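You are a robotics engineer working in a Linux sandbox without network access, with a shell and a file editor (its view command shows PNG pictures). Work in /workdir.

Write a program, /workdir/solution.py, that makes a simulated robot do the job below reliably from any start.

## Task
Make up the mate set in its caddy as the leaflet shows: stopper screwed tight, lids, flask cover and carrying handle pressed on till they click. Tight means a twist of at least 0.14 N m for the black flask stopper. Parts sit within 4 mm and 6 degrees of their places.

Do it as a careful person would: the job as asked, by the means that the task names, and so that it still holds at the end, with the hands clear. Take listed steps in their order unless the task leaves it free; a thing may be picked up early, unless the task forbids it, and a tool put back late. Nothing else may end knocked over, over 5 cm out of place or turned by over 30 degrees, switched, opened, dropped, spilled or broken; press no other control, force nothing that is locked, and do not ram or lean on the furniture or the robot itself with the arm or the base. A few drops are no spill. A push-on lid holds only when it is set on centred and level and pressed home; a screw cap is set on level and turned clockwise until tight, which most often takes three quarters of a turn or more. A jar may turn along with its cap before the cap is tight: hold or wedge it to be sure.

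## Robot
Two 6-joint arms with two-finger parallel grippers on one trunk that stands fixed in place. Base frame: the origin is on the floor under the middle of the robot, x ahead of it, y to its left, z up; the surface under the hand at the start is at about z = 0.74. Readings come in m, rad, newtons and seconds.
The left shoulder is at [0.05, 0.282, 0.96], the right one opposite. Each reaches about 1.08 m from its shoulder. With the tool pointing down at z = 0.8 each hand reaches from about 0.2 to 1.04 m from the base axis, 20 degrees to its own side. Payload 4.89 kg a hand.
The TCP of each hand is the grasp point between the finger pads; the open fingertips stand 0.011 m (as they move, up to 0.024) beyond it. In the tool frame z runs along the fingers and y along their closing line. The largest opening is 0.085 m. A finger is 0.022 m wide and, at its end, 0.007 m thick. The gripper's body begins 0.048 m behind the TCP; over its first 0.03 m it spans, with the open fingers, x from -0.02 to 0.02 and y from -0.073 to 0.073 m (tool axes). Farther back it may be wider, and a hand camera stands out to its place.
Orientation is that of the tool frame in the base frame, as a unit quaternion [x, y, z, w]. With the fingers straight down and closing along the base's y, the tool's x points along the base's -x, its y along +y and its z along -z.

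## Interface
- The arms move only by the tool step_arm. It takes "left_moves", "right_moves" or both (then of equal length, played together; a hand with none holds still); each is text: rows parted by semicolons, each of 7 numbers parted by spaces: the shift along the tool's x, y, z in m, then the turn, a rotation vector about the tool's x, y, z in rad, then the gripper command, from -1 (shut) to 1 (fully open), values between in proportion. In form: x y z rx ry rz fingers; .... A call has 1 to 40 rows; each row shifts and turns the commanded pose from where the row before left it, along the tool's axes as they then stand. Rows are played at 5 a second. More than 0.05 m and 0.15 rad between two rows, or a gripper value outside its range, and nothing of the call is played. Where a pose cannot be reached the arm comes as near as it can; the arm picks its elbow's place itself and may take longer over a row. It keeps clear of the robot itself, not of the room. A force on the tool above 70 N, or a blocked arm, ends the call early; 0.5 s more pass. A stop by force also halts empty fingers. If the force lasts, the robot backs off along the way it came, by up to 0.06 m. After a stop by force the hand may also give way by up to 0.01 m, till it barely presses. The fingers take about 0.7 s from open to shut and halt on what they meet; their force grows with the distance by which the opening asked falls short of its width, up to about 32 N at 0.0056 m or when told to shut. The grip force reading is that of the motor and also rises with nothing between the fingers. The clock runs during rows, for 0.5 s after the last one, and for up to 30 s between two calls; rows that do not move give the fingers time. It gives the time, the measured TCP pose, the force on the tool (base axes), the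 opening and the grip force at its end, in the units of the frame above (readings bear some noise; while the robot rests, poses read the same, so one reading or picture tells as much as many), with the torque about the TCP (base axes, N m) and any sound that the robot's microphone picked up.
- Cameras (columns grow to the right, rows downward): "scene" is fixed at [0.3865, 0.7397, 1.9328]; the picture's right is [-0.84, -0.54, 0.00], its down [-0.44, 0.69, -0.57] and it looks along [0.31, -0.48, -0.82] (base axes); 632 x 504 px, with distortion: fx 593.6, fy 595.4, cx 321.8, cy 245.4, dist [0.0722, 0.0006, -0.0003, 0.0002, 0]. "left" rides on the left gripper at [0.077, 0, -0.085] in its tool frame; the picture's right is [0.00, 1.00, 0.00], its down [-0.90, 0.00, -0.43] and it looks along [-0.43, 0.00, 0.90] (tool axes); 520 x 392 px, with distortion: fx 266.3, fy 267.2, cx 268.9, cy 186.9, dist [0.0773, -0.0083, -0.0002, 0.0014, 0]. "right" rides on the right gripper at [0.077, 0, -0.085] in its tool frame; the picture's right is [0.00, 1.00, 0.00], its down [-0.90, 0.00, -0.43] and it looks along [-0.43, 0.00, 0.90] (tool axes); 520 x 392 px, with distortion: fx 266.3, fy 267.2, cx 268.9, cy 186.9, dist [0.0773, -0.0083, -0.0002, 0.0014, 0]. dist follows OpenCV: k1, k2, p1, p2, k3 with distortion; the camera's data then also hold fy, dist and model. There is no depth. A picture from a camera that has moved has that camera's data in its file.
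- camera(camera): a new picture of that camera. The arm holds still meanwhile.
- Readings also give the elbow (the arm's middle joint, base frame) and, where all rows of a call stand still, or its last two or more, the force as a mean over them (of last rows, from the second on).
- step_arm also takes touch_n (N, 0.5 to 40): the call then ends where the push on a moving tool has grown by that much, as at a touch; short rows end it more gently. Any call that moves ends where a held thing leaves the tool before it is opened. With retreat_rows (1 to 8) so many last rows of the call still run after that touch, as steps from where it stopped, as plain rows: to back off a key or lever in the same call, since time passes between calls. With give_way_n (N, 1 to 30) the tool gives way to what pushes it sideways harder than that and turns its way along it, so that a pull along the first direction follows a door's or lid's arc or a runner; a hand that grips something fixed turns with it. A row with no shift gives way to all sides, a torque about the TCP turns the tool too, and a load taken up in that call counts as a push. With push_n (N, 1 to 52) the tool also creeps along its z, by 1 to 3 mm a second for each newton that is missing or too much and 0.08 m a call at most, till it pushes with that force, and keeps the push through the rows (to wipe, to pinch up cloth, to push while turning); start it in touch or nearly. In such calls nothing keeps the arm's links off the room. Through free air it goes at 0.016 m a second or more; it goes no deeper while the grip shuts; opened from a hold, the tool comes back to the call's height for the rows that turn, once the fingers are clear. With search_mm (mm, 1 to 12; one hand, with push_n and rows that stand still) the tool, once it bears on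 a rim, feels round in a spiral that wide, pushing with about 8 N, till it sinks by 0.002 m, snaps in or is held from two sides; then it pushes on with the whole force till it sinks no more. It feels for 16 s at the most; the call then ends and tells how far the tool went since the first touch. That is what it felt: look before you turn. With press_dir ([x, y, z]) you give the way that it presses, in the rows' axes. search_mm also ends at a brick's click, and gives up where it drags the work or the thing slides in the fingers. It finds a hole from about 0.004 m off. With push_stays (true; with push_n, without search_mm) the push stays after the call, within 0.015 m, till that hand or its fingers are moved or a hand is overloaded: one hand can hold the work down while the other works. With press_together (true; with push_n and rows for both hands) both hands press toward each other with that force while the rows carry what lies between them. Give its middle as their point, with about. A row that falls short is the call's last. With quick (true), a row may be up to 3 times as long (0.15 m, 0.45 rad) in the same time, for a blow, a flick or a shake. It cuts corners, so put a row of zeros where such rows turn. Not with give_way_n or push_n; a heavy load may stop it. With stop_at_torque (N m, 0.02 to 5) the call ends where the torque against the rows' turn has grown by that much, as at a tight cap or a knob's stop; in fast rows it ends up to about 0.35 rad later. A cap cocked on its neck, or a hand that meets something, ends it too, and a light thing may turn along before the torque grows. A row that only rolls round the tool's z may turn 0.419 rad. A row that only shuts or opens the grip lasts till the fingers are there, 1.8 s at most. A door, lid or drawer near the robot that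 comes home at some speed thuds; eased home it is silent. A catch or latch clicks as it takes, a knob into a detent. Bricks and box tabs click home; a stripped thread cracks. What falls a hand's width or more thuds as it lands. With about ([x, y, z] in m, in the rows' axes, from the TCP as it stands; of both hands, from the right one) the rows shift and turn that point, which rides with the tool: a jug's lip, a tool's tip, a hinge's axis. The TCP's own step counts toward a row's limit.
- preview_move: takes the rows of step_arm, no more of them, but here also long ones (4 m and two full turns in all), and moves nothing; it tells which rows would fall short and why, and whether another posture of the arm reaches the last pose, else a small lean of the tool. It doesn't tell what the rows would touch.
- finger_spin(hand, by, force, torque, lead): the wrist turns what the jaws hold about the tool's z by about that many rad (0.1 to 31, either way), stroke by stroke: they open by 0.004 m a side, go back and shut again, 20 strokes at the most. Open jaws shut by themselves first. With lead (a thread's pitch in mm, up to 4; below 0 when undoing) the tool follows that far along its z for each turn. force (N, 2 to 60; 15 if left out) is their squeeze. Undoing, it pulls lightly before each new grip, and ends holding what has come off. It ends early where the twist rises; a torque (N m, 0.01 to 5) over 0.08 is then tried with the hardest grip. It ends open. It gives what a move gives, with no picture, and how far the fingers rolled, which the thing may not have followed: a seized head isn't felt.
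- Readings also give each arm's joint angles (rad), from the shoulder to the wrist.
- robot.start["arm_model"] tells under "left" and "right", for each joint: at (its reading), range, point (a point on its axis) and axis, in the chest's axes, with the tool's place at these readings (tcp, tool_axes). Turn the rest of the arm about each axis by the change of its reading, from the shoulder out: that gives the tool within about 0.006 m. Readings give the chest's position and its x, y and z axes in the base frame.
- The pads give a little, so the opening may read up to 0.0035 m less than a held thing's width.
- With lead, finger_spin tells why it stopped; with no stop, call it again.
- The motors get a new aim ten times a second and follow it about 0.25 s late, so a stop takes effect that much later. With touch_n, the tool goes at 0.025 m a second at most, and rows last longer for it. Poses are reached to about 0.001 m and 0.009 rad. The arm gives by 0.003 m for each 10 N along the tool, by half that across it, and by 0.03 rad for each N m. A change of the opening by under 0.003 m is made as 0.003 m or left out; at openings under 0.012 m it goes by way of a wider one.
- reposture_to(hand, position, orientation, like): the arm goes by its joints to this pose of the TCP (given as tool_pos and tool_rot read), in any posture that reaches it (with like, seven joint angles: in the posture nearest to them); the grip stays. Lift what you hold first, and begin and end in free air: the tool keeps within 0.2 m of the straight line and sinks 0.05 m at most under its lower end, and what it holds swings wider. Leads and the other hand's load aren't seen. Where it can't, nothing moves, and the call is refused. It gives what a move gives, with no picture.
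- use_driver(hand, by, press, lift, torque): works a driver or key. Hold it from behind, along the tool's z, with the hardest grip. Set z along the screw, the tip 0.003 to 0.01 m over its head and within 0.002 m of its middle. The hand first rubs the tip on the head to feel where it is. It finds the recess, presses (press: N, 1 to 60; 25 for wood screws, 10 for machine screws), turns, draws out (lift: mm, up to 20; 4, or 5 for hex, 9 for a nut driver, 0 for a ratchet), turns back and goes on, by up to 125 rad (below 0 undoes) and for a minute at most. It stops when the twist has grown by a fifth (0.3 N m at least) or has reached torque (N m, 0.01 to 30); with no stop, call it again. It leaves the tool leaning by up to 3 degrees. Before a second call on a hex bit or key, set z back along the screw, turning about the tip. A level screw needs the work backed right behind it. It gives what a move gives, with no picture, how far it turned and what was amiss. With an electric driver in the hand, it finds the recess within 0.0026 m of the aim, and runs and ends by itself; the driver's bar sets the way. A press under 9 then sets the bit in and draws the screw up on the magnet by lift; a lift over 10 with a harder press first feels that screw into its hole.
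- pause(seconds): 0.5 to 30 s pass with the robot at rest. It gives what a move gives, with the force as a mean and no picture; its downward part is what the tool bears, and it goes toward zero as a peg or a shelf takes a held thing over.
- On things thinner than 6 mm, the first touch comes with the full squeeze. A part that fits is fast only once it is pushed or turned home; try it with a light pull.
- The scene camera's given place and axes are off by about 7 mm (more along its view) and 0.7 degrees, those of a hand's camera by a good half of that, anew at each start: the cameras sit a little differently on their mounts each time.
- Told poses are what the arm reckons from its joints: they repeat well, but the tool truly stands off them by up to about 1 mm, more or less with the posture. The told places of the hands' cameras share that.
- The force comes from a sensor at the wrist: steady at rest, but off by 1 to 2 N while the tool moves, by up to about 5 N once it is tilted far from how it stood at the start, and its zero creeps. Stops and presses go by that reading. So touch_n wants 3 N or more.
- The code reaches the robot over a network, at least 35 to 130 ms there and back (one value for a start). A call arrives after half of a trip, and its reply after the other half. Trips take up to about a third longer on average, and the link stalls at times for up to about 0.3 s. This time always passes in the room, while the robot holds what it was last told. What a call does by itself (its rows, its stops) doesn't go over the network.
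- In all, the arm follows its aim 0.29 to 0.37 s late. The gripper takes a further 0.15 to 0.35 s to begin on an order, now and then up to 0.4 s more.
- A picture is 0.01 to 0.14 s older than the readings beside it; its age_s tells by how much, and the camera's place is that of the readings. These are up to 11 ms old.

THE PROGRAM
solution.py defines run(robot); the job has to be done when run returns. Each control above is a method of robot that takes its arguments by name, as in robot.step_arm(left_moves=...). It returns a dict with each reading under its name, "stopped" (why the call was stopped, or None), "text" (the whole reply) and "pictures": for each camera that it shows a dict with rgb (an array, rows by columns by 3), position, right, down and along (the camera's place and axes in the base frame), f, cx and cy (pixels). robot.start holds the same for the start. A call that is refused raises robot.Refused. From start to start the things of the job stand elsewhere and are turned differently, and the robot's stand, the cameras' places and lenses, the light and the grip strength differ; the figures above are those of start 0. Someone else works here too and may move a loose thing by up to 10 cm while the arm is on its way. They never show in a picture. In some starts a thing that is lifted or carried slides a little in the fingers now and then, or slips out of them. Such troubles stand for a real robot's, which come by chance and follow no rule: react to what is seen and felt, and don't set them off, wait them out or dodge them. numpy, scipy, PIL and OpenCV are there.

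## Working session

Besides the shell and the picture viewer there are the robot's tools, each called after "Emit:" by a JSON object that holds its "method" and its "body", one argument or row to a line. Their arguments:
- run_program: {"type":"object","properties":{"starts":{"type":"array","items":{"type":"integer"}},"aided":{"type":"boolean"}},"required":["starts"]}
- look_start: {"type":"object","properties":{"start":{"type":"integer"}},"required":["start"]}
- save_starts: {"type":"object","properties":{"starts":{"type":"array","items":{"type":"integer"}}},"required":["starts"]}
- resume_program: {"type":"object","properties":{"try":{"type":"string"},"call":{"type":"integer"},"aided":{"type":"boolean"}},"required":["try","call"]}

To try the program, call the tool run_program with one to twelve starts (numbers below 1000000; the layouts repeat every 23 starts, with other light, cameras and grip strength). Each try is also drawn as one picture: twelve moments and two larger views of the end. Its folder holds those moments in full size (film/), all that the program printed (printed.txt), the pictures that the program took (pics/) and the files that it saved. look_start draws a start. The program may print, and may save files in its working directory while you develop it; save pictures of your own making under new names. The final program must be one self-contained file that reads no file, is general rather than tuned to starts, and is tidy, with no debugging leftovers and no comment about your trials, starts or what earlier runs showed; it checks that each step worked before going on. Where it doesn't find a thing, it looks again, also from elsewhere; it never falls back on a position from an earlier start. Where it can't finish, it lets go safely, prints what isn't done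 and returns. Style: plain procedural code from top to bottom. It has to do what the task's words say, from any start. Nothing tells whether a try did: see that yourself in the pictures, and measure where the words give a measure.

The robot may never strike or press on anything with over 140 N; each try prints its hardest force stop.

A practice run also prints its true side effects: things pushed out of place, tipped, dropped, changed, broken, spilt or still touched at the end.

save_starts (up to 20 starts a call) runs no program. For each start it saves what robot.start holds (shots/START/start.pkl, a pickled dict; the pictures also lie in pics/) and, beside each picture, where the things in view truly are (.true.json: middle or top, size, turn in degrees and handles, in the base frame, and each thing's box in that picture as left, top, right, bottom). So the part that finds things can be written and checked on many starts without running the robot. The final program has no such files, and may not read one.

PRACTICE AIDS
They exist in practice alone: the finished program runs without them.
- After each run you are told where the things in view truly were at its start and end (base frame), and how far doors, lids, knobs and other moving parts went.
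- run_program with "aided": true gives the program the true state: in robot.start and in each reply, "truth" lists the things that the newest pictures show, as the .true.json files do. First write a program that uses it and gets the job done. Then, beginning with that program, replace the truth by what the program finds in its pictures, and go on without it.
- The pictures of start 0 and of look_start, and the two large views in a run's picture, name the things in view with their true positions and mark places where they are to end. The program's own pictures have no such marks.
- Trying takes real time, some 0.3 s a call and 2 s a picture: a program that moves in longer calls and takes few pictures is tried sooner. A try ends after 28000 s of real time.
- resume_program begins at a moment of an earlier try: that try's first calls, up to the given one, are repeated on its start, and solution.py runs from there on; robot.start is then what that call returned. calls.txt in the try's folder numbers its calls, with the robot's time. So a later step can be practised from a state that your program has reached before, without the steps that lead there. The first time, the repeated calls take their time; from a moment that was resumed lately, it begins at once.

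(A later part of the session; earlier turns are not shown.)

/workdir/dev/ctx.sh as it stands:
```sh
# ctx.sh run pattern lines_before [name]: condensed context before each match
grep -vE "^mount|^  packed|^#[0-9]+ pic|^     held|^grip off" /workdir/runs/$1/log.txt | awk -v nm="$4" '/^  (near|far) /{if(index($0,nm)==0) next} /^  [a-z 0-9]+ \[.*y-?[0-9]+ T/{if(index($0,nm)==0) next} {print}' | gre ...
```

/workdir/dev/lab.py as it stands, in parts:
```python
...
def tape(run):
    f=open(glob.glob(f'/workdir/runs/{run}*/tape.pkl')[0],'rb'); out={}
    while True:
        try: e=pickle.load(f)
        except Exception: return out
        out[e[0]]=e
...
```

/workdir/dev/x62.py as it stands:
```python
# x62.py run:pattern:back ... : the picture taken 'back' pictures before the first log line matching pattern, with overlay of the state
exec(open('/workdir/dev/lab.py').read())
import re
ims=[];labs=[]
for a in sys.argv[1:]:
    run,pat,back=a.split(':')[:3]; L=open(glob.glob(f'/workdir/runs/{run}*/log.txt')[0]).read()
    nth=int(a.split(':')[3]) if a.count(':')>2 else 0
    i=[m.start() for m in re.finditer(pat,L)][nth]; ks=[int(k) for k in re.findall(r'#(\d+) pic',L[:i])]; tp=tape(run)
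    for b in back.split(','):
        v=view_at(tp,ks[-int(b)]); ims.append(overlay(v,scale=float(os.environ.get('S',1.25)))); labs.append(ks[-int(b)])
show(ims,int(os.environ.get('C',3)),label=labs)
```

View /workdir/v/a.png

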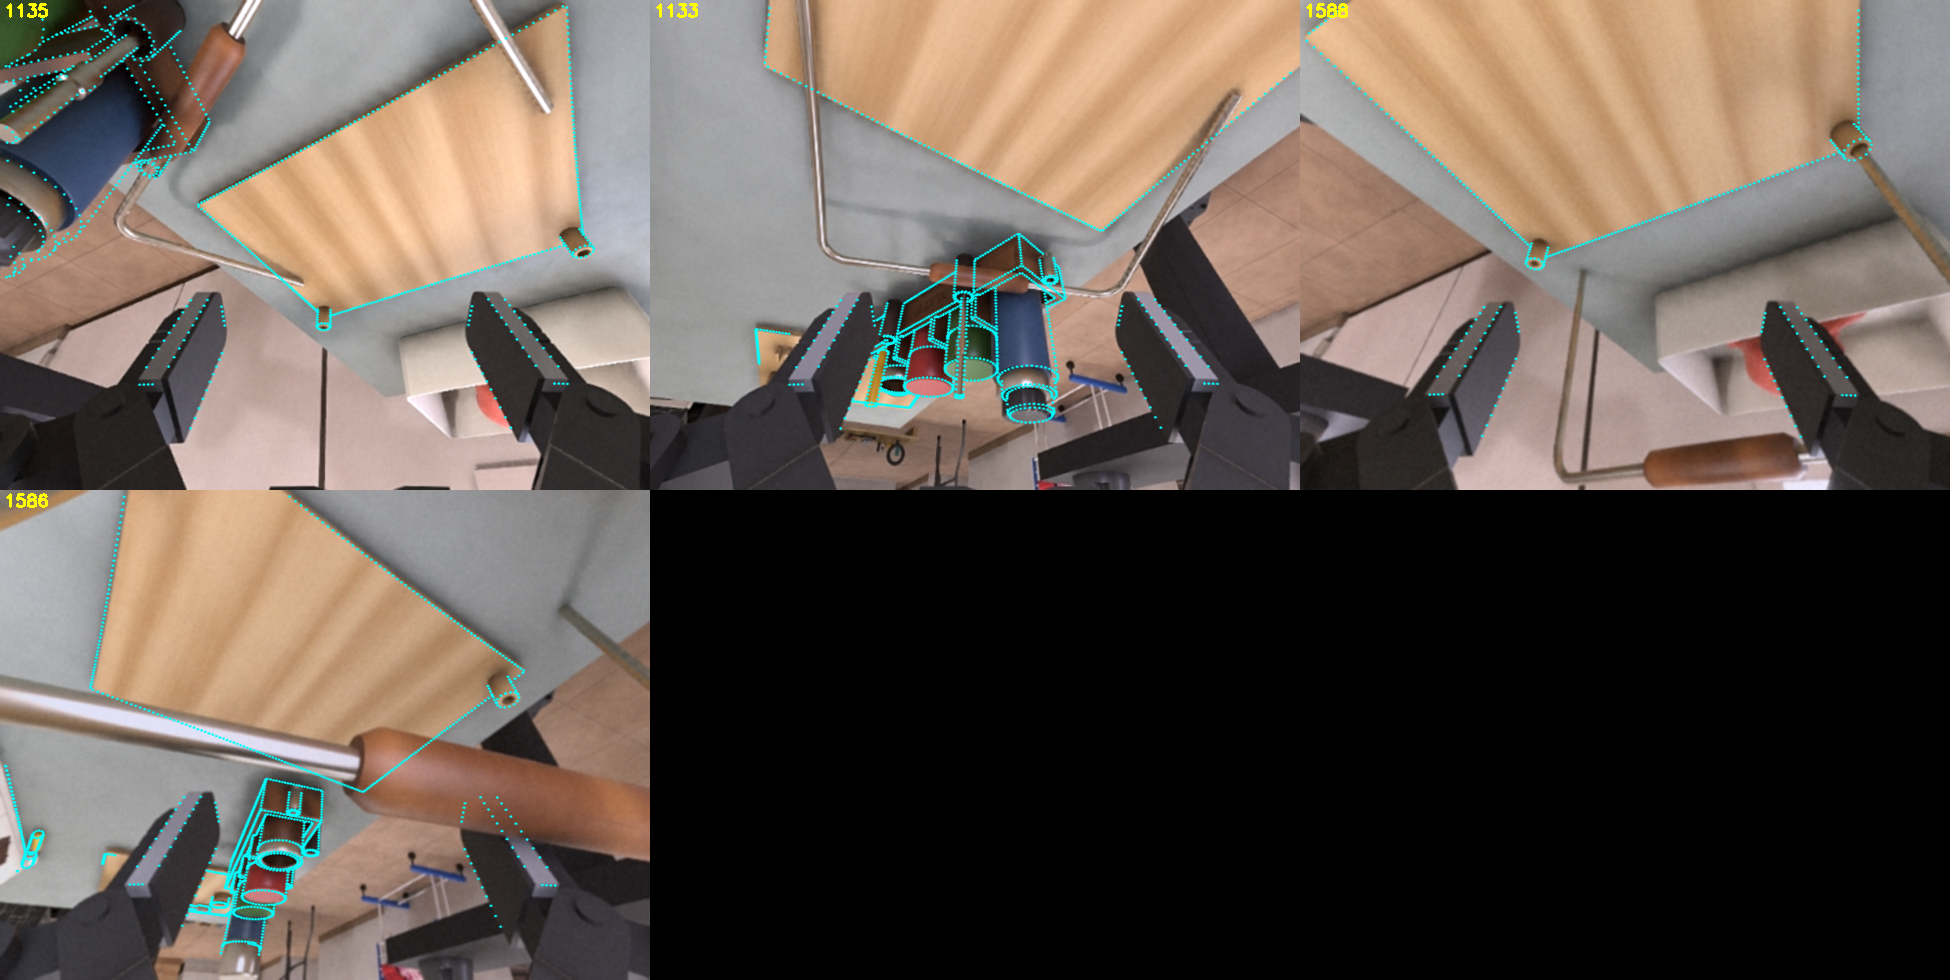

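```bash
cd /workdir/dev; for c in "026_start49:cover" "026_start79:divider 3" "026_start79:pourer 1" "026_start79:green lid" "026_start80:brush" "026_start35:cover"; do r=${c%%:*}; n=${c#*:}; echo "== $c"; M=1 W=140 sh ctx.sh $r "no way to grip the $n" 5 "$n"; done; S=1.0 python x62.py "026_start49:no way to grip the cover:1" "026_start79:no way to grip the divider 3:1" "026_start79:no way to grip the pourer 1:1" "026_start79:no way to grip the green lid:1" "026_start80:no way to grip the brush:1" "026_start35:no way to grip the cover:1"
```

```text
== 026_start49:cover
  cover [1072.6 -215.   774. ] y-29 T57 n135 e61 w52 c72 est-true [ 630.6 -557.   754. ] T57/0
==== cover call 838 t 2038
hunt [(9, np.float64(0.41)), (10, np.float64(0.43)), (12, np.float64(0.51)), (9, np.float64(0.42)), (6, np.float64(0.4)), (9, np.float64(0.4
  inspect cover [0. 0. 0.] [0. 0. 0.] n0 e0 w50 c50
     rest cover [1092.4 -213.4  770.3] est-true [ 650.4 -555.4  750.3] T18/0
TROUBLE there is no way to grip the cover
== 026_start79:divider 3
hunt [(26, np.float64(0.54)), (20, np.float64(0.45)), (26, np.float64(0.51)), (25, np.float64(0.51)), (30, np.float64(0.57)), (18, np.float6
  inspect divider 3 [0. 0. 0.] [0. 0. 0.] n216 e57 w57 c84
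     rest divider 3 [ 713.9 -133.7  783.6] est-true [ -7.1 -27.7 -20.4] T90/91
  inspect divider 3 [0. 0. 0.] [0. 0. 0.] n224 e58 w48 c85
     rest divider 3 [ 714.1 -134.2  783.7] est-true [ -6.9 -28.2 -20.3] T91/91
TROUBLE there is no way to grip the divider 3
== 026_start79:pourer 1
  pourer 1 [1013.  -320.2  764. ] y74 T53 n227 e53 w42 c57 est-true [-2.   8.8  8. ] T53/135
==== pourer 1 call 1008 t 2819
hunt [(9, np.float64(0.44)), (6, np.float64(0.44)), (6, np.float64(0.42)), (4, np.float64(0.4)), (5, np.float64(0.43)), (20, np.float64(0.67
  inspect pourer 1 [0. 0. 0.] [0. 0. 0.] n164 e67 w67 c81
     rest pourer 1 [1016.2 -328.6  756.1] est-true [1.2 0.4 0.1] T134/135
TROUBLE there is no way to grip the pourer 1
== 026_start79:green lid
mate MISSING [([1.047, -0.823, 0.04], 0)]
  green lid [ 713.3 -125.9  777.1] y147 T91 n118 e70 w67 c89 est-true [0.3 0.1 0.1] T91/90
==== green lid call 1289 t 3583
  inspect green lid [0. 0. 0.] [0. 0. 0.] n137 e68 w65 c93
     rest green lid [ 713.8 -126.   778. ] est-true [ 0.8 -0.   1. ] T89/90
TROUBLE there is no way to grip the green lid
== 026_start80:brush
TROUBLE the brush slipped out of the fingers
  brush [1055.9  273.5  746.7] y28 T90 n160 e52 w49 c74 est-true [-3.1  2.5 -0.3] T90/91
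==== brush call 1426 t 3583
  inspect brush [0. 0. 0.] [0. 0. 0.] n254 e63 w41 c77
     rest brush [1056.6  271.8  746.5] est-true [-2.4  0.8 -0.5] T91/91
TROUBLE there is no way to grip the brush
== 026_start35:cover
off centre [-0.2  1.9]
  TRUTH green tin lid [-31.7   0.6  91. ] T 0 ftz [0.812, 0.849] est-true [ 0.9  1.  -0.4]
==== cover call 831 t 2153
  inspect cover [0. 0. 0.] [0. 0. 0.] n131 e49 w43 c71
     rest cover [1099.5  -14.5  771. ] est-true [ 310.5 -509.5   -0. ] T22/0
TROUBLE there is no way to grip the cover
```

View /workdir/v/a.png

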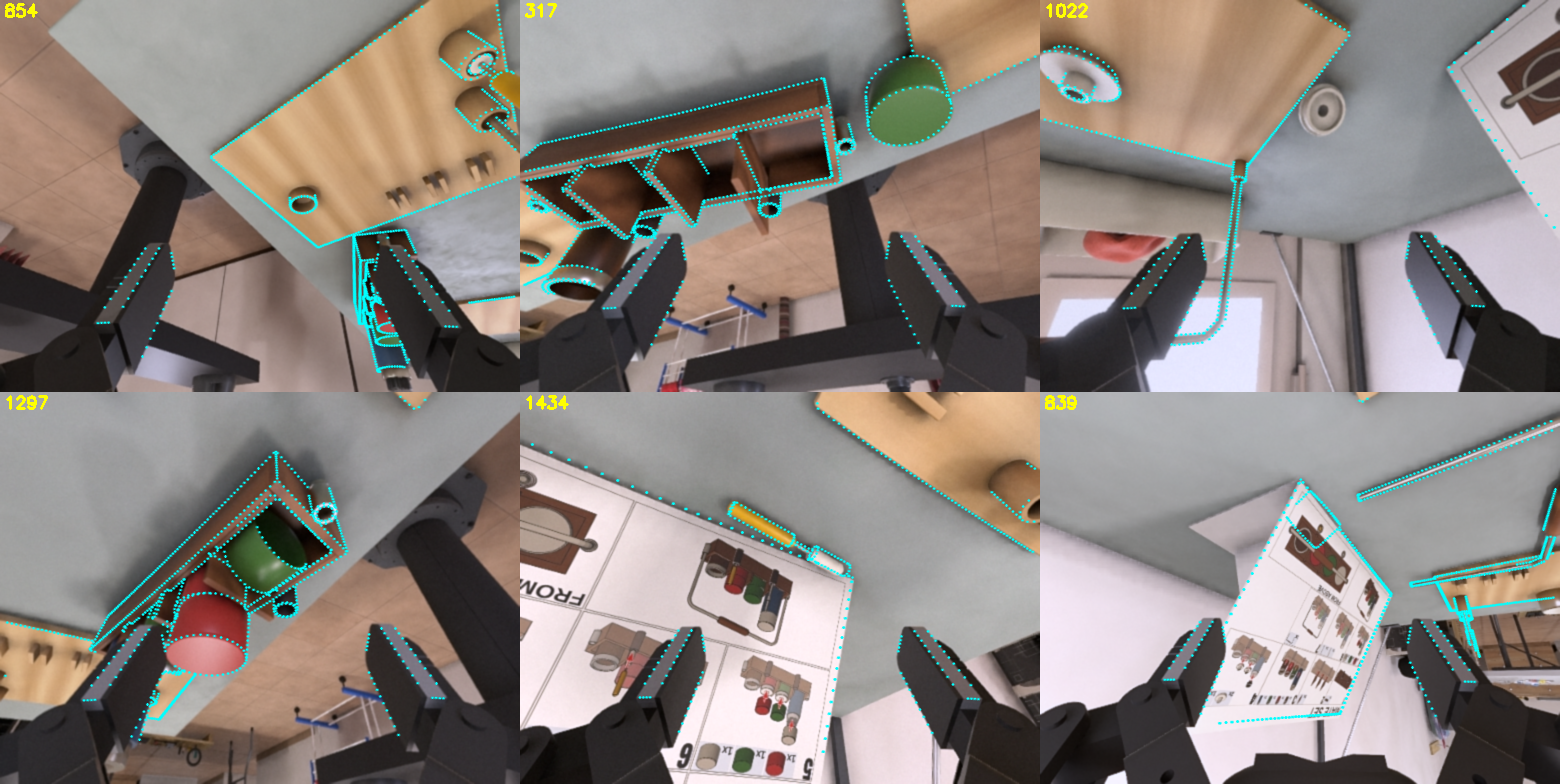

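```bash
cd /workdir/dev; M=3 W=170 sh ctx.sh 026_start71 "get hold of the straw" 8 straw; echo; M=2 W=170 sh ctx.sh 026_start80 "get hold of the straw" 13 straw;  echo; M=1 W=170 sh ctx.sh 026_start13 "straw does not go in" 50 straw | grep -v "^#" | cut -c1-130
```

```text
==== straw call 1096 t 2775
  inspect straw [0. 0. 0.] [0. 0. 0.] n210 e34 w32 c70
     rest straw [993.6 424.8 751. ] est-true [-31.4   0.8  -0. ] T96/96
plan straw left pitch 115 lean 26/25 roll 166/-15 open 21/31 room 4.4/2.6 to [880.  490.  757.4]
  far straw [-3.1  3.5  0. ] [ 0.   0.1 -0.1] n69 e64 w41 c77
#1109 t2820 step l {'touch_n': 6} F [-0.4 -0.8  0.7] M [12. -2.  6.] w20.0 
  near straw [-0.2  0.1  0. ] [-0.   0.1 -0.4] n140 e62 w58 c78
width 13.6 6.6
TROUBLE the fingers did not get hold of the straw
--
==== straw call 1142 t 2888
  inspect straw [0. 0. 0.] [0. 0. 0.] n201 e35 w37 c69
     rest straw [993.6 425.3 750.9] est-true [-31.4   1.3  -0.1] T96/96
plan straw left pitch 110 lean 16/20 roll -10/136 open 31/31 room 7.8/4.3 to [922.4 381.7 757.5]
  near straw [0.2 0.1 0.1] [-0.  -0.7 -0.3] n63 e65 w58 c74
#1155 t2929 step l {'touch_n': 6} F [-0.3 -1.   0.4] M [15. -4.  6.] w30.8 
  near straw [-0.1 -0.1  0.1] [-0.  -0.9 -0.1] n123 e58 w48 c74
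width 13.6 6.6
TROUBLE the fingers did not get hold of the straw
--
==== straw call 1188 t 2995
  inspect straw [0. 0. 0.] [0. 0. 0.] n194 e35 w33 c69
     rest straw [993.3 424.4 751. ] est-true [-31.7   1.4  -0. ] T96/96
plan straw left pitch 115 lean 26/25 roll 166/-15 open 21/31 room 4.4/2.7 to [880.  490.  757.4]
  far straw [-2.7  2.6  0. ] [0.  0.  0.8] n68 e64 w38 c77
#1201 t3033 step l {'touch_n': 6} F [-0.4 -1.1  0.2] M [19. -5. 11.] w20.4 
  near straw [-0.1  0.1 -0. ] [ 0.   0.2 -0.1] n136 e61 w55 c78
width 13.6 6.6
TROUBLE the fingers did not get hold of the straw

  load0 straw [-0.  -0.1 -0. ] [ 0. -0.  0.] n42 e71 w36 c69
#1215 t3065 step l {'touch_n': 5} F [2.2 0.1 2.1] M [ 3. 17. -5.] w7.3 stop 11: touch
down -5.9
  near straw [-0.7  0.3 -0. ] [-0.  0. -0.] n85 e43 w32 c75
  inspect straw [0. 0. 0.] [0. 0. 0.] n239 e49 w49 c74
     rest straw [794.8 414.9 754.9] est-true [-0.2 -0.1 -2.1] T91/91
plan straw left pitch 90 lean 2/90 roll -9/-0 open 31/31 room 1.1/11.6 to [683.1 108.8 745.8]
  near straw [-1.8  0.8 -0. ] [-0.   0.1  0.1] n67 e66 w64 c76
#1231 t3104 step l {'touch_n': 6} F [ 1.3 -0.7  1.6] M [14. 21. -4.] w30.8 
  near straw [ 0.2 -0.1 -0. ] [-0.   0.2  0.2] n135 e62 w61 c76
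#1233 t3106 step l {'touch_n': 4} F [ 1.9 -1.4  2.9] M [23. 26. -5.] w30.8 stop 4: touch
ground True 0.7
width 13.2 6.6
TROUBLE the fingers did not get hold of the straw
--
TROUBLE the straw slipped out of the fingers
  straw [805.1 415.2 754.7] y97 T91 n242 e56 w51 c74 est-true [-0.9  0.2 -2.3] T91/91
==== straw call 1340 t 3356
  inspect straw [0. 0. 0.] [0. 0. 0.] n238 e46 w46 c76
     rest straw [805.6 415.  754.6] est-true [-0.4 -0.  -2.4] T91/91
plan straw left pitch 90 lean 2/8 roll -11/167 open 31/14 room 3.5/3.5 to [880. 415. 756.]
  near straw [-0.5  0.6 -0. ] [0.  0.  0.2] n84 e69 w55 c75
#1354 t3409 step l {'touch_n': 6} F [ 1.1 -0.9  2.1] M [15. 14. -2.] w31.3 
  near straw [ 0.1 -0.3  0.1] [-0.  -0.6  0. ] n175 e67 w57 c75
#1356 t3410 step l {'touch_n': 4} F [ 0.3 -0.9  4.6] M [14. 22.  0.] w31.3 
ground False 6.0
#1358 t3413 step l {} F [ 1.8 -0.8  3.1] M [14. 20. -3.] w0.0 stop 2: the held thing left the tool
width 0.0 6.6
TROUBLE the fingers did not get hold of the straw

  inspect cover [0. 0. 0.] [0. 0. 0.] n219 e59 w57 c74
     rest cover [836.3 493.5 777.9] est-true [-0.7  0.5 -2.1] T90/90
plan cover left pitch 20 lean 70/20 roll 166/-4 open 79/79 room 1.7/4.3 to [682.7  17.7 873.9]
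width 55.2 55.2
  load0 cover [-0.3  0.  -0.4] [-0. -0.  0.] n74 e71 w68 c61
  load0 cover [-0.4  0.6 -2. ] [ 0. -1. -0.] n156 e68 w66 c63
     host flask est-true [ 0.9  0.3 -0.1] T0/0
touch (0, 0) 2.1 [-1.3  0.4  2.1 -2.1 -9.4 -0.1]
pressed 12 1.9
pressed 18 1.8
pressed 24 1.0
off centre [-2.6 -0. ]
width 56.4 55.2
off centre [ 0.6 -0.3]
  TRUTH steel flask cover [-102.     0.5  154. ] T 0 ftz [0.874, 0.914] est-true [-1.1  0.2 -0.2]
==== straw call 1196 t 3016
plan straw left pitch 0 lean 0/0 roll 4/45 open 31/31 room 12.2/11.9 to [731.4  51.  745.9]
  near straw [0.7 0.1 0. ] [ 0.  0. -0.] n42 e71 w68 c50
  near straw [-0.  0.  0.] [0. 0. 0.] n102 e72 w71 c49
width 6.9 6.6
  load0 straw [0.1 0.1 0. ] [-0.1  0.  -0. ] n35 e68 w34 c48
DROP straw row 6
TROUBLE the straw slipped out of the fingers
  straw [898.6 275.9 756.9] y70 T89 n269 e50 w36 c72 est-true [-3.4 -0.1  5.9] T89/96
green lid MISSING [([0.597, -0.055, 0.018], 180)]
==== straw call 1234 t 3105
hunt [(12, np.float64(0.44)), (12, np.float64(0.44)), (10, np.float64(0.41)), (13, np.float64(0.45)), (6, np.float64(0.4)), (13, n
  inspect straw [0. 0. 0.] [0. 0. 0.] n227 e51 w27 c73
     rest straw [904.7 293.6 750.3] est-true [ 2.7 17.6 -0.7] T95/96
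plan straw left pitch 75 lean 20/75 roll 83/22 open 31/31 room 3.3/7.0 to [731.9  50.7 745.8]
  near straw [ 0.1 -1.9 -0.1] [-0.4  0.1  0.3] n83 e60 w36 c76
  near straw [-0.  -0.1 -0.1] [-0.5  0.1  0.1] n166 e53 w28 c77
ground False 6.0
width 7.1 6.6
  load0 straw [-0.  -0.1 -0. ] [ 0.   0.  -0.1] n40 e42 w26 c65
  load1 straw [-0.9 -2.1 -0.1] [ 0.8 -1.2 -0. ] n159 e49 w45 c61
     host caddy est-true [-0.4 -0.2  0.1] T0/0
touch (0, 0) -5.0 [ 0.  0. -5. -0.  0.  0.]
TROUBLE the straw does not go in
```

```bash
cd /workdir/dev; cat p5_see.py | sed -n 1,250p
```

```text
# ---------------------------------------------------------------- pictures

def make_view(hand, picture):
    """A picture with everything that is needed to draw the models into it."""
    u, _, v = np.linalg.svd(np.column_stack([picture['right'], picture['down'], picture['along']]))
    view = dict(hand=hand, focus=np.array([picture['f'], picture['fy']]), middle=np.array([picture['cx'], picture['cy']]),
                bend=picture['dist'], image=cv2.GaussianBlur(picture['rgb'].astype(np.float32), (0, 0), 0.6))
    view = taken_from(view, pose(picture['position'], u @ v) @ inverse(CAMERA))
    view['glare'] = view['image'][..., 0] > 244
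    view['image'] *= 160 / table_colour(view)
    return view


def taken_from(view, tool):
    """The view with its hand and load at that tool pose, and with balls for its fingers and for the other arm."""
    arm, partner = arms[view['hand']], other(view['hand'])
    own = gripper_balls(arm['width'])
    own = own[own[:, 3] < 0.015]
    middles, radii = arm_balls(partner, arms[partner]['at'][None], arms[partner]['width'], None)
    ahead = apply(inverse(tool @ CAMERA), middles[0])
    theirs = np.c_[middles[0], radii * 0.9][(ahead[:, 2] > 0.08) & (ahead[:, 2] > 0.6 * np.abs(ahead[:, :2]).max(1))]
    return dict(view, tool=tool, width=arm['width'], balls=np.vstack([np.c_[apply(tool, own[:, :3]), own[:, 3]], theirs]),
                loads={a['held']: (tool if a is arm else a['at']) @ a['hold'] for a in arms.values() if a['held']})


def table_colour(view):
    """The colour in which the table top shows; it is the white balance of the picture."""
    points = table_grid(0.012)
    points = points[(points[:, 0] < 1.02) & (np.abs(points[:, 1] - 0.08) < 0.42)] + Z * world['table'][2, 3]
    samples = value_at(view['image'], pixels(view, apply(inverse(camera_of(view)), points[in_sight(view, points, {})])))
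    samples = samples[(np.abs(samples / (samples[:, 1:2] + 1) - [1, 1, 0.95]) < 0.11).all(1) & (samples[:, 1] > 60)]
    if len(samples) > 40:
        arms[view['hand']]['white'] = np.median(samples, axis=0)
    return arms[view['hand']]['white']


def table_grid(step):
    return np.stack(np.meshgrid(np.arange(0.61, 1.17, step), np.arange(-0.62, 0.8, step), 0), -1).reshape(-1, 3)


def camera_of(view):
    return view['tool'] @ arms[view['hand']]['camera']


def pixels(view, points):
    """Where points, given in the camera's axes, lie in the picture."""
    depth = np.maximum(points[..., 2], 0.01)
    x, y = points[..., 0] / depth, points[..., 1] / depth
    r = np.minimum(x * x + y * y, 3)
    k1, k2, p1, p2 = view['bend'][:4]
    gain = 1 + r * (k1 + k2 * r) + 2 * (p1 * y + p2 * x)
    return np.stack([x * gain + p2 * r, y * gain + p1 * r], -1) * view['focus'] + view['middle']


def in_frame(view, spots):
    height, width = view['image'].shape[:2]
    return (spots[..., 0] > 4) & (spots[..., 1] > 4) & (spots[..., 0] < width - 5) & (spots[..., 1] < height - 20)


def in_sight(view, points, things):
    """Which points of the room the view shows, with the fingers and the things (name: pose) in the way."""
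    camera = camera_of(view)
    eye, local = camera[:3, 3], apply(inverse(camera), points)
    seen = in_frame(view, pixels(view, local)) & (local[:, 2] > 0.03)
    which = np.flatnonzero(seen)
    if not len(which):
        return seen
    far = np.linalg.norm(points[which] - eye, axis=1, keepdims=True)
    rays = (points[which] - eye) / far

    def passes(middles, radii):
        ahead = rays @ (middles - eye).T
        along = np.minimum(np.maximum(ahead, 0), far)
        return along * (along - 2 * ahead) < radii ** 2 - dot(middles - eye, middles - eye)

    free = ~passes(view['balls'][:, :3], view['balls'][:, 3] + 0.0015).any(1)
    solid = [(MODELS[name], T) for name, T in things.items() if 'kind' in MODELS[name]]
    close = passes(np.array([apply(T, m['centre']) for m, T in solid]).reshape(-1, 3), np.array([m['reach'] for m, _ in solid]))
    for k in np.flatnonzero(close.any(0)):
        near, back = np.flatnonzero(free & close[:, k]), inverse(solid[k][1])
        free[near] = ~hidden(solid[k][0], apply(back, points[which[near]]), apply(back, eye), -0.0003)
    seen[which] = free
    return seen


def edge_marks(view, m, T, things):
    """The visible edge points of a model: where they are in the room and the picture, and the edges' normals there."""
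    camera = camera_of(view)
    points, ways, real = outline(m, apply(inverse(T), camera[:3, 3]))
    if things is not None:
        real &= in_sight(view, apply(T, points), things)
    points, ways = points[real], ways[real]
    local = apply(inverse(camera) @ T, points)
    spots = pixels(view, local)
    ahead = pixels(view, apply(inverse(camera) @ T, points + ways * 1e-4)) - spots
    length = np.linalg.norm(ahead, axis=1)
    keep = length * local[:, 2] / view['focus'][0] > 0.25e-4
    return apply(T, points[keep]), spots[keep], ahead[keep, ::-1] * [1, -1] / length[keep, None]


def nearest_edges(view, spots, normals, span):
    """How far along its normal each spot lies from an edge of the picture, and how clear that edge is (0 to 1)."""
    if not len(spots):
        return np.zeros(0), np.zeros(0)
    ticks = np.arange(-span - 1, span + 1.01, 0.5)
    across = spots[:, None] + normals[:, None] * ticks[:, None]
    profile = 0
    for shift in (-1.5, 0, 1.5):
        grid = (across + normals[:, None, ::-1] * [-shift, shift]).astype(np.float32)
        profile = profile + cv2.remap(view['image'], grid, None, cv2.INTER_LINEAR, borderMode=cv2.BORDER_REPLICATE) / 3
    slope = np.linalg.norm(profile[:, 2:] - profile[:, :-2], axis=2)
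    before, here, after = slope[:, :-2], slope[:, 1:-1], slope[:, 2:]
    merit = ((here >= after) & (here > before)) * np.sqrt(here) * np.exp(-0.5 * (ticks[2:-2] / span) ** 2)
    best = np.arange(len(spots)), merit.argmax(1)
    a, b, c = before[best], here[best], after[best]
    offsets = ticks[2:-2][best[1]] + np.clip(0.25 * (a - c) / np.minimum(a - 2 * b + c, -1e-6), -0.25, 0.25)
    return offsets, (merit[best] > 0) * b * b / (b * b + 100)


def pads_model(width):
    """The edges of the finger pads, which stand at known places in every picture of a hand."""
    tip, half, edges = fingertip(width) / MM, width / 2 / MM, []
    for s in BOTH:
        edges += [line([x, s * (half + y), tip - 35], [x, s * (half + y), tip - 6], 3)
                  for x, y in ((11.2, 1.5), (11.2, 6.6), (-10.5, -0.1))]
        edges.append(line([11.2, s * (half + 2.3), tip - 38.5], [11.2, s * (half + 6), tip - 38.5], 1))
        edges.append(line([-5, s * half, tip - 1.4], [5, s * half, tip - 1.4], 2))
    return model(edges=edges)


def fit(views, priors, spans, mounts=(), pivot=None):
    """Moves things till their edges meet those of the pictures, and returns their poses.

    priors gives for each name a pose and by how much it may be off: three shifts and three turns, about its middle
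    or in the axes of the pivot. The camera mounts of the hands in mounts are corrected along with them.
    """
    names = list(priors) + list(mounts)
    frames = {name: pose(apply(T, MODELS[name]['centre'])) if pivot is None else pivot for name, (T, _) in priors.items()}
    stiffness = np.concatenate([priors[name][1] for name in priors] + [MOUNT_PLAY] * len(mounts)) ** -2.0
    state = np.concatenate([np.zeros(6)] * len(priors) + [difference(CAMERA, arms[hand]['camera']) for hand in mounts]).reshape(-1, 6)

    def poses():
        return {name: F @ nudge(state[k]) @ inverse(F) @ priors[name][0] for k, (name, F) in enumerate(frames.items())}

    for span in spans:
        rows, misses, weights, now = [], [], [], poses()
        for view in views:
            camera, calibrating = camera_of(view), view['hand'] in mounts
            marks = {name: edge_marks(view, MODELS[name], T, {**world, **view['loads'], **now}) for name, T in now.items()}
            if calibrating:
                marks['pads'] = edge_marks(view, pads_model(view['width']), view['tool'], None)
            for name, (points, spots, normals) in marks.items():
                offsets, clear = nearest_edges(view, spots, normals, span)
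                local = apply(inverse(camera), points)
                pull = np.c_[normals, -dot(normals, local[:, :2]) / local[:, 2]] * view['focus'][0] / local[:, 2:]
                row = np.zeros((len(points), len(names), 6))
                if name in frames:
                    own = pull @ camera[:3, :3].T @ frames[name][:3, :3]
                    row[:, names.index(name)] = np.c_[own, np.cross(apply(inverse(frames[name]), points) - state[names.index(name), :3], own)]
                if calibrating:
                    row[:, names.index(view['hand'])] = -np.c_[pull, np.cross(local, pull)]
                rows.append(row.reshape(len(points), 6 * len(names)))
                misses.append(offsets)
                weights.append(clear)
        rows, misses, weights = np.vstack(rows), np.concatenate(misses), np.concatenate(weights)
        step = np.zeros(state.size)
        for width in (1, 0.6, 0.4, 0.3, 0.3):
            weighted = rows.T * weights / (1 + ((misses - rows @ step) / (span * width)) ** 2) ** 2
            step = np.linalg.solve(weighted @ rows + np.diag(stiffness), weighted @ misses - stiffness * state.ravel())
        state += step.reshape(-1, 6)
        for hand in mounts:
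            arms[hand]['camera'] = CAMERA @ nudge(state[names.index(hand)])
    return poses()


PALETTE = [   # as in COLOURS: log brightness, log red / green and log blue / green against the table, and their play
    (-0.05, 0.0, 0.0, 0.25, 0.022, 0.025), (-0.05, 0.22, -0.29, 0.25, 0.05, 0.055), (-0.8, 0.44, -0.33, 0.38, 0.08, 0.14),
    (-0.85, -0.2, 0.29, 0.3, 0.1, 0.1), (-0.6, -0.26, -0.52, 0.4, 0.1, 0.17), (-0.5, 0.95, -0.08, 0.5, 0.2, 0.14),
    (-0.3, 0.29, -1.15, 0.2, 0.06, 0.35), (0.33, 0.05, 0.02, 0.15, 0.04, 0.04), (-1.0, 0.08, 0.0, 0.38, 0.05, 0.05),
    (-0.25, 0.14, -0.12, 0.3, 0.06, 0.09), (-1.4, 0.3, -0.12, 0.3, 0.09, 0.07)]
MOUNT_PLAY = np.array([0.005, 0.005, 0.005, 0.012, 0.012, 0.012])
FLAT = np.array([0.02, 0.02, 0.0003, 0.001, 0.001, 0.2])
FREE = np.array([0.01, 0.01, 0.01, 0.3, 0.3, 0.3])


def value_at(chart, spots):
    spots = np.rint(spots).astype(int)
    return chart[np.clip(spots[..., 1], 0, chart.shape[0] - 1), np.clip(spots[..., 0], 0, chart.shape[1] - 1)]


def as_bytes(layers):
    return np.dstack([np.clip(layer * 255 + 0.5, 1, 255).astype(np.uint8) for layer in layers])


def shades(view):
    """For each pixel, how well it suits each of the colours (1 to 255; 0 on the fingers)."""
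    if 'shades' not in view:
        r, g, b = np.moveaxis(np.log((view['image'] + 1) / 160), 2, 0)
        warmth = np.where(view['glare'], np.maximum(r - g, 0.8 * (g - b)), r - g)
        features = np.log(view['image'].mean(2) / 160 + 0.01), warmth, b - g
        odds = []
        for shade in PALETTE:
            off = sum(((value - mean) / play) ** 2 for value, mean, play in zip(features, shade[:3], shade[3:]))
            odds.append((1 + off / 4) ** -4 / float(np.sqrt(np.prod(shade[3:]))))
        share = dict(zip(COLOURS, odds / (sum(odds) + 0.002)))
        share['steel'], share['white'] = share['steel'] + share['white'], share['white'] + share['steel'] / 3
        dark, brown, black = share['dark'], share['brown'], share['black']
        share.update(dark=dark + brown + black, brown=brown + dark, black=black + 0.7 * dark)
        view['shades'] = as_bytes(list(share.values()))
        local = apply(inverse(camera_of(view)), view['balls'][:, :3])
        sizes = view['balls'][:, 3] / np.maximum(local[:, 2], 0.01) * view['focus'][0]
        fingers = np.zeros(r.shape, np.uint8)
        for spot, size in zip(np.rint(pixels(view, local)).astype(int).tolist(), sizes):
            cv2.circle(fingers, spot, int(size * 1.1 + 4), 1, -1)
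        view['shades'][fingers > 0] = 0
    return view['shades']


def ridges(view, blur):
    """For eight directions of the normal, how clear an edge there is near each pixel."""
    if ('ridges', blur) not in view:
        gx, gy = (cv2.Sobel(view['image'], cv2.CV_32F, *d) / 8 for d in ((1, 0), (0, 1)))
        xx, xy, yy = (np.einsum('ijk,ijk->ij', a, b) for a, b in ((gx, gx), (gx, gy), (gy, gy)))
        clear, normal = (xx + yy) / (xx + yy + 100), np.arctan2(2 * xy, xx - yy)
        layers = [cv2.GaussianBlur(clear * np.exp(4.3 * (np.cos(normal - float(a)) - 1)), (0, 0), blur) for a in circle(8)]
        view['ridges', blur] = as_bytes([layer * blur / 1.2 for layer in layers])
    return view['ridges', blur]


def ridge_support(view, spots, normals, blur):
    layer = np.rint(np.arctan2(normals[:, 1], normals[:, 0]) * 8 / np.pi).astype(int) % 8
    chart = ridges(view, blur)
    x, y = (np.clip(np.rint(spots[..., k]).astype(int), 0, chart.shape[1 - k] - 1) for k in (0, 1))
    return chart[y, x, layer] / 255


def find_mount(hand, views):
    """Finds from the finger pads where the camera sits on the hand."""
    arms[hand]['camera'] = CAMERA
    ticks = np.arange(-14, 14.1, 1) * MM
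    shifts = np.stack(np.meshgrid(ticks, ticks, ticks[::2]), -1).reshape(-1, 3)
    support = 0
    for view in views:
        points, _, normals = edge_marks(view, pads_model(view['width']), view['tool'], None)
        local = apply(inverse(camera_of(view)), points[::2])
        support = support + ridge_support(view, pixels(view, local - shifts[:, None]), normals[::2], 1.5).mean(1)
    arms[hand]['camera'] = CAMERA @ pose(shifts[support.argmax()])
    fit(views, {}, (3, 2, 2), [hand])
```

```bash
cd /workdir/dev; S=1.5 C=2 python x62.py "026_start71:get hold of the straw:2,3" "026_start13:plan straw left pitch 75:1" "026_start80:get hold of the straw:1"
```

```text
(no output)
```

View /workdir/v/a.png

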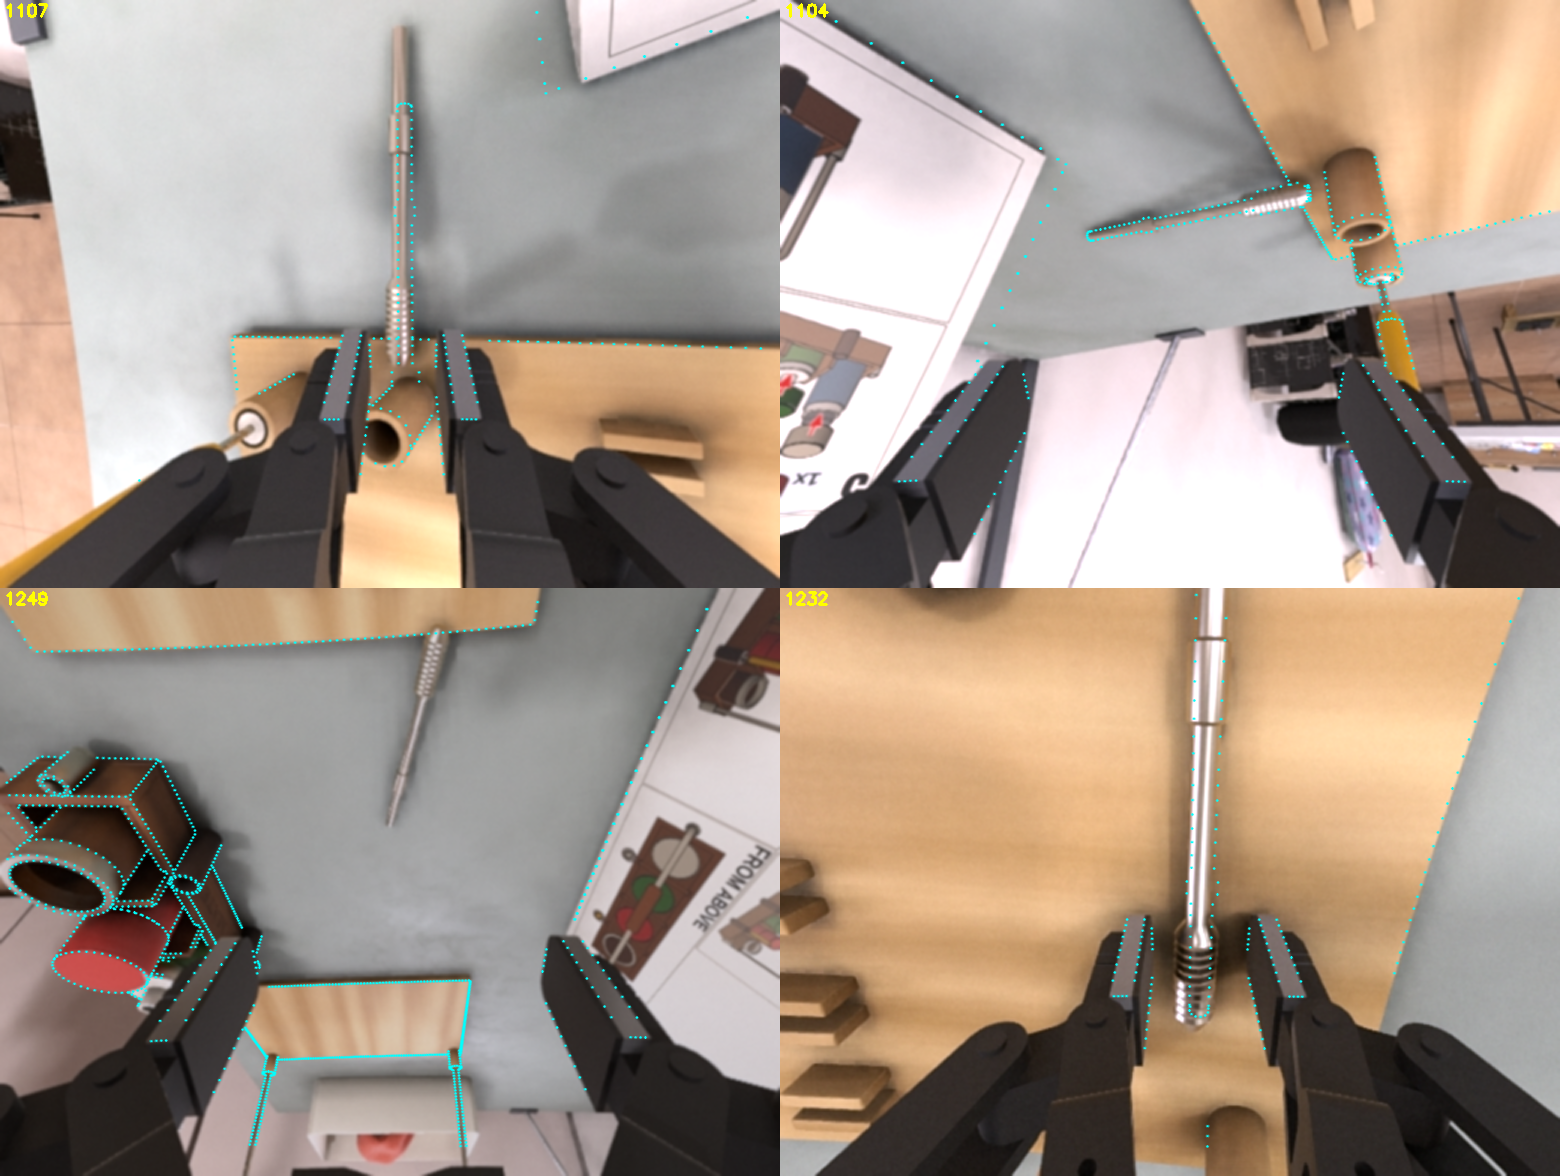

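```bash
cd /workdir/dev; cat p1_geom.py p2_shape.py | head -230; python - <<'E'
exec(open('lab.py').read())
tp=tape('026_start71'); r=tp[1104][3]; 
T=r['truth']; T=T['things'] if isinstance(T,dict) else T
for t in T:
    if 'straw' in t['name']: print(t)
E
```

```text
"""Makes up the mate set in its caddy, in the order of the leaflet.

Every thing is a model of cylinders and boxes. The models are fitted to the edges in the hand cameras' pictures, and
the same models keep the arms clear of the room. Each step is looked at afterwards and done again if it did not hold.
"""
import collections
import contextlib
import functools
import itertools

import cv2
import numpy as np
from scipy.optimize import linprog
from scipy.spatial import cKDTree
from scipy.spatial.transform import Rotation

MM = 0.001
X, Y, Z = np.eye(3)
STILL = np.eye(4)
BOTH = (1, -1)


class Trouble(Exception):
    """A step did not go as planned."""


# ---------------------------------------------------------------- poses (4 x 4 matrices)

def unit(v):
    return np.asarray(v, float) / np.linalg.norm(v)


def pose(at=(0, 0, 0), axes=None):
    T = STILL.copy()
    T[:3, 3] = at
    if axes is not None:
        T[:3, :3] = axes
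    return T


def turn(vector):
    return pose(axes=cv2.Rodrigues(np.asarray(vector, float))[0])


def inverse(T):
    return np.linalg.inv(T)


def apply(T, points):
    return np.asarray(points) @ T[:3, :3].T + T[:3, 3]


def nudge(six):
    return pose(six[:3]) @ turn(six[3:])


def difference(A, B):
    """The shift and turn, in the axes of A, that lead from A to B."""
    D = inverse(A) @ B
    return np.r_[D[:3, 3], Rotation.from_matrix(D[:3, :3]).as_rotvec()]


def angle(a, b):
    return np.arccos(np.clip(np.dot(a, b), -1, 1))


def swing(a, b):
    """The shortest turn that takes direction a to direction b."""
    across = np.cross(a, b)
    if np.linalg.norm(across) < 1e-9:
        across = np.cross(a, X if abs(a[0]) < 0.9 else Y)
    return turn(unit(across) * angle(a, b))


def heading(T):
    return np.arctan2(T[1, 0], T[0, 0])


def flat(x, y, z, yaw):
    return pose([x, y, z]) @ turn(Z * yaw)


def compass(yaw):
    return np.array([np.cos(yaw), np.sin(yaw), 0.0])


def circle(count):
    return np.arange(count) * 2 * np.pi / count


# ---------------------------------------------------------------- models of the things (given in mm)

COLOURS = ['table', 'pine', 'brown', 'blue', 'green', 'red', 'yellow', 'white', 'black', 'steel', 'dark']


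def rod(a, b, radius, colour='table', rims='', caps=''):
    """A cylinder from a to b. Of its ends ('a', 'b'), rims names those that show an edge and caps the closed ones."""
    return dict(a=np.array(a) * MM, b=np.array(b) * MM, radius=radius * MM, colour=colour, rims=rims, caps=caps)


def drum(low, high, radius, colour='table', rims='ab', caps='', x=0, y=0):
    return rod([x, y, low], [x, y, high], radius, colour, rims, caps)


def box(xs, ys, zs, colour='table'):
    low, high = np.sort(np.array([xs, ys, zs]) * MM, axis=1).T
    return dict(middle=(low + high) / 2, half=(high - low) / 2, colour=colour)


def spread(a, b, step):
    count = max(1, int(round(np.linalg.norm(b - a) / step)))
    return a + np.outer((np.arange(count) + 0.5) / count, b - a)


def line(a, b, step=4):
    points = spread(np.array(a) * MM, np.array(b) * MM, step * MM)
    return np.hstack([points, np.tile(unit(np.subtract(b, a)), (len(points), 1))])


def ring(middle, radius, axis=Z):
    turns = circle(int(np.clip(round(radius * 1.6), 12, 40)))
    u, v = swing(Z, axis)[:3, :2].T
    out = np.outer(np.cos(turns), u) + np.outer(np.sin(turns), v)
    return np.hstack([(np.array(middle) + out * radius) * MM, np.cross(axis, out)])


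def frame(xs, ys, z, step=4):
    corners = [[xs[0], ys[0], z], [xs[1], ys[0], z], [xs[1], ys[1], z], [xs[0], ys[1], z]]
    return np.vstack([line(corners[i - 1], corners[i], step) for i in range(4)])


def cage(xs, ys, zs, step=4):
    posts = [line([x, y, zs[0]], [x, y, zs[1]], step) for x in xs for y in ys]
    return np.vstack([frame(xs, ys, zs[0], step), frame(xs, ys, zs[1], step)] + posts)


def model(rods=(), boxes=(), edges=(), **more):
    """Puts solids and edges together. The skin is a set of points on the solids, each with a normal and a colour."""
    edges, patches = [np.zeros((0, 6))] + list(edges), [(np.zeros((0, 3)), Z, 'table')]
    for r in rods:
        axis, size = unit(r['b'] - r['a']), r['radius'] / MM
        edges += [ring(r[end] / MM, size, axis) for end in r['rims']]
        for k, middle in enumerate(spread(r['a'], r['b'], 9 * MM)):
            points = ring(middle / MM, size, axis)[k % 3::3, :3]
            patches.append((points, (points - middle) / r['radius'], r['colour']))
        patches += [(ring(r[end] / MM, size * k, axis)[::2, :3], axis if end == 'b' else -axis, r['colour'])
                    for end in r['caps'] for k in (0.4, 0.8)]
    for b in boxes:
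        ticks = [spread(-h * np.ones(1), h * np.ones(1), max(12 * MM, h / 6))[:, 0] for h in b['half']]
        for k, sign in np.ndindex(3, 2):
            face = [b['half'][k] * BOTH[sign] if i == k else ticks[i] for i in range(3)]
            points = b['middle'] + np.stack(np.meshgrid(*face), -1).reshape(-1, 3)
            patches.append((points, np.eye(3)[k] * BOTH[sign], b['colour']))
    m = dict(more, edges=np.vstack(edges), skin=np.vstack([points for points, _, _ in patches]))
    m['normals'] = np.vstack([normals + 0 * points for points, normals, _ in patches])
    m['colours'] = np.array([COLOURS.index(colour) for points, _, colour in patches for _ in points], int)
    m['start'] = np.array([r['a'] for r in rods]).reshape(-1, 3)
    m['axis'] = np.array([unit(r['b'] - r['a']) for r in rods]).reshape(-1, 3)
    m['length'] = np.array([np.linalg.norm(r['b'] - r['a']) for r in rods])
    m['radius'] = np.array([r['radius'] for r in rods])
    m['middles'] = np.array([b['middle'] for b in boxes]).reshape(-1, 3)
    m['halves'] = np.array([b['half'] for b in boxes]).reshape(-1, 3)
    sides = [(k, c) for k, r in enumerate(rods) for c in spread(r['a'], r['b'], 4 * MM)]
    m['side_of'] = np.array([k for k, _ in sides], int)
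    m['side_at'] = np.array([c for _, c in sides]).reshape(-1, 3)
    m['hull'] = np.vstack([m['edges'][:, :3], m['skin']])
    m['centre'] = (m['hull'].min(0) + m['hull'].max(0)) / 2
    m['reach'] = np.linalg.norm(m['hull'] - m['centre'], axis=1).max()
    return m


def distance(m, points):
    """Signed distance of points, given in the model's axes, from its solids."""
    best = np.full(len(points), np.inf)
    if len(m['radius']):
        d = points[:, None] - m['start']
        along = (d * m['axis']).sum(2)
        out = np.sqrt(np.maximum((d * d).sum(2) - along ** 2, 0)) - m['radius']
        over = np.abs(along - m['length'] / 2) - m['length'] / 2
        best = (np.hypot(np.maximum(out, 0), np.maximum(over, 0)) + np.minimum(np.maximum(out, over), 0)).min(1)
    if len(m['halves']):
        d = np.abs(points[:, None] - m['middles']) - m['halves']
        best = np.minimum(best, (np.linalg.norm(np.maximum(d, 0), axis=2) + np.minimum(d.max(2), 0)).min(1))
    return best


def hidden(m, points, eye, grow):
    """Which points the model's solids, grown by that much, hide from the eye (all in the model's axes)."""
    rays = eye - points
    found = np.zeros(len(points), bool)
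    if len(m['radius']):
        d = points[:, None] - m['start']
        along, rate = (d * m['axis']).sum(2), rays @ m['axis'].T + 1e-12
        a = (rays * rays).sum(1)[:, None] - rate ** 2 + 1e-12
        b = (d * rays[:, None]).sum(2) - along * rate
        root = b * b - a * ((d * d).sum(2) - along ** 2 - (m['radius'] + grow) ** 2)
        half = np.sqrt(np.maximum(root, 0))
        low, high = (-grow - along) / rate, (m['length'] + grow - along) / rate
        enter = np.maximum(np.maximum((-b - half) / a, np.minimum(low, high)), 0)
        leave = np.minimum(np.minimum((-b + half) / a, np.maximum(low, high)), 1)
        found |= ((root > 0) & (enter < leave)).any(1)
    if len(m['halves']):
        d, rate = m['middles'] - points[:, None], rays[:, None] + 1e-12
        low, high = (d - m['halves'] - grow) / rate, (d + m['halves'] + grow) / rate
        found |= (np.maximum(np.minimum(low, high).max(2), 0) < np.minimum(np.maximum(low, high).min(2), 1)).any(1)
    return found


def outline(m, eye):
    """Points and directions of all edges of a model as seen from the eye, the sides of its rods included."""
    k = m['side_of']
    axis, radius = m['axis'][k], m['radius'][k][:, None]
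    to_eye = eye - m['side_at']
    to_eye -= axis * (to_eye * axis).sum(1, keepdims=True)
    far = np.maximum(np.linalg.norm(to_eye, axis=1, keepdims=True), 1e-9)
    cosine = np.minimum(radius / far, 1)
    middle = m['side_at'] + to_eye / far * radius * cosine
    across = np.cross(axis, to_eye / far) * radius * np.sqrt(1 - cosine ** 2)
    points = np.vstack([m['edges'][:, :3], middle + across, middle - across])
    real = np.r_[np.ones(len(m['edges']), bool), cosine[:, 0] < 0.95, cosine[:, 0] < 0.95]
    return points, np.vstack([m['edges'][:, 3:], axis, axis]), real
{'name': 'steel mate straw', 'centre': [1.025, 0.424, 0.751], 'size': [0.014, 0.014, 0.15], 'yaw': -90.0, 'tilt': 96, 'foot_top_z': [0.735, 0.767]}
{'name': 'straw brush', 'centre': [0.93, 0.485, 0.814], 'size': [0.014, 0.014, 0.125], 'yaw': -90.0, 'tilt': 0, 'foot_top_z': [0.751, 0.876]}
```

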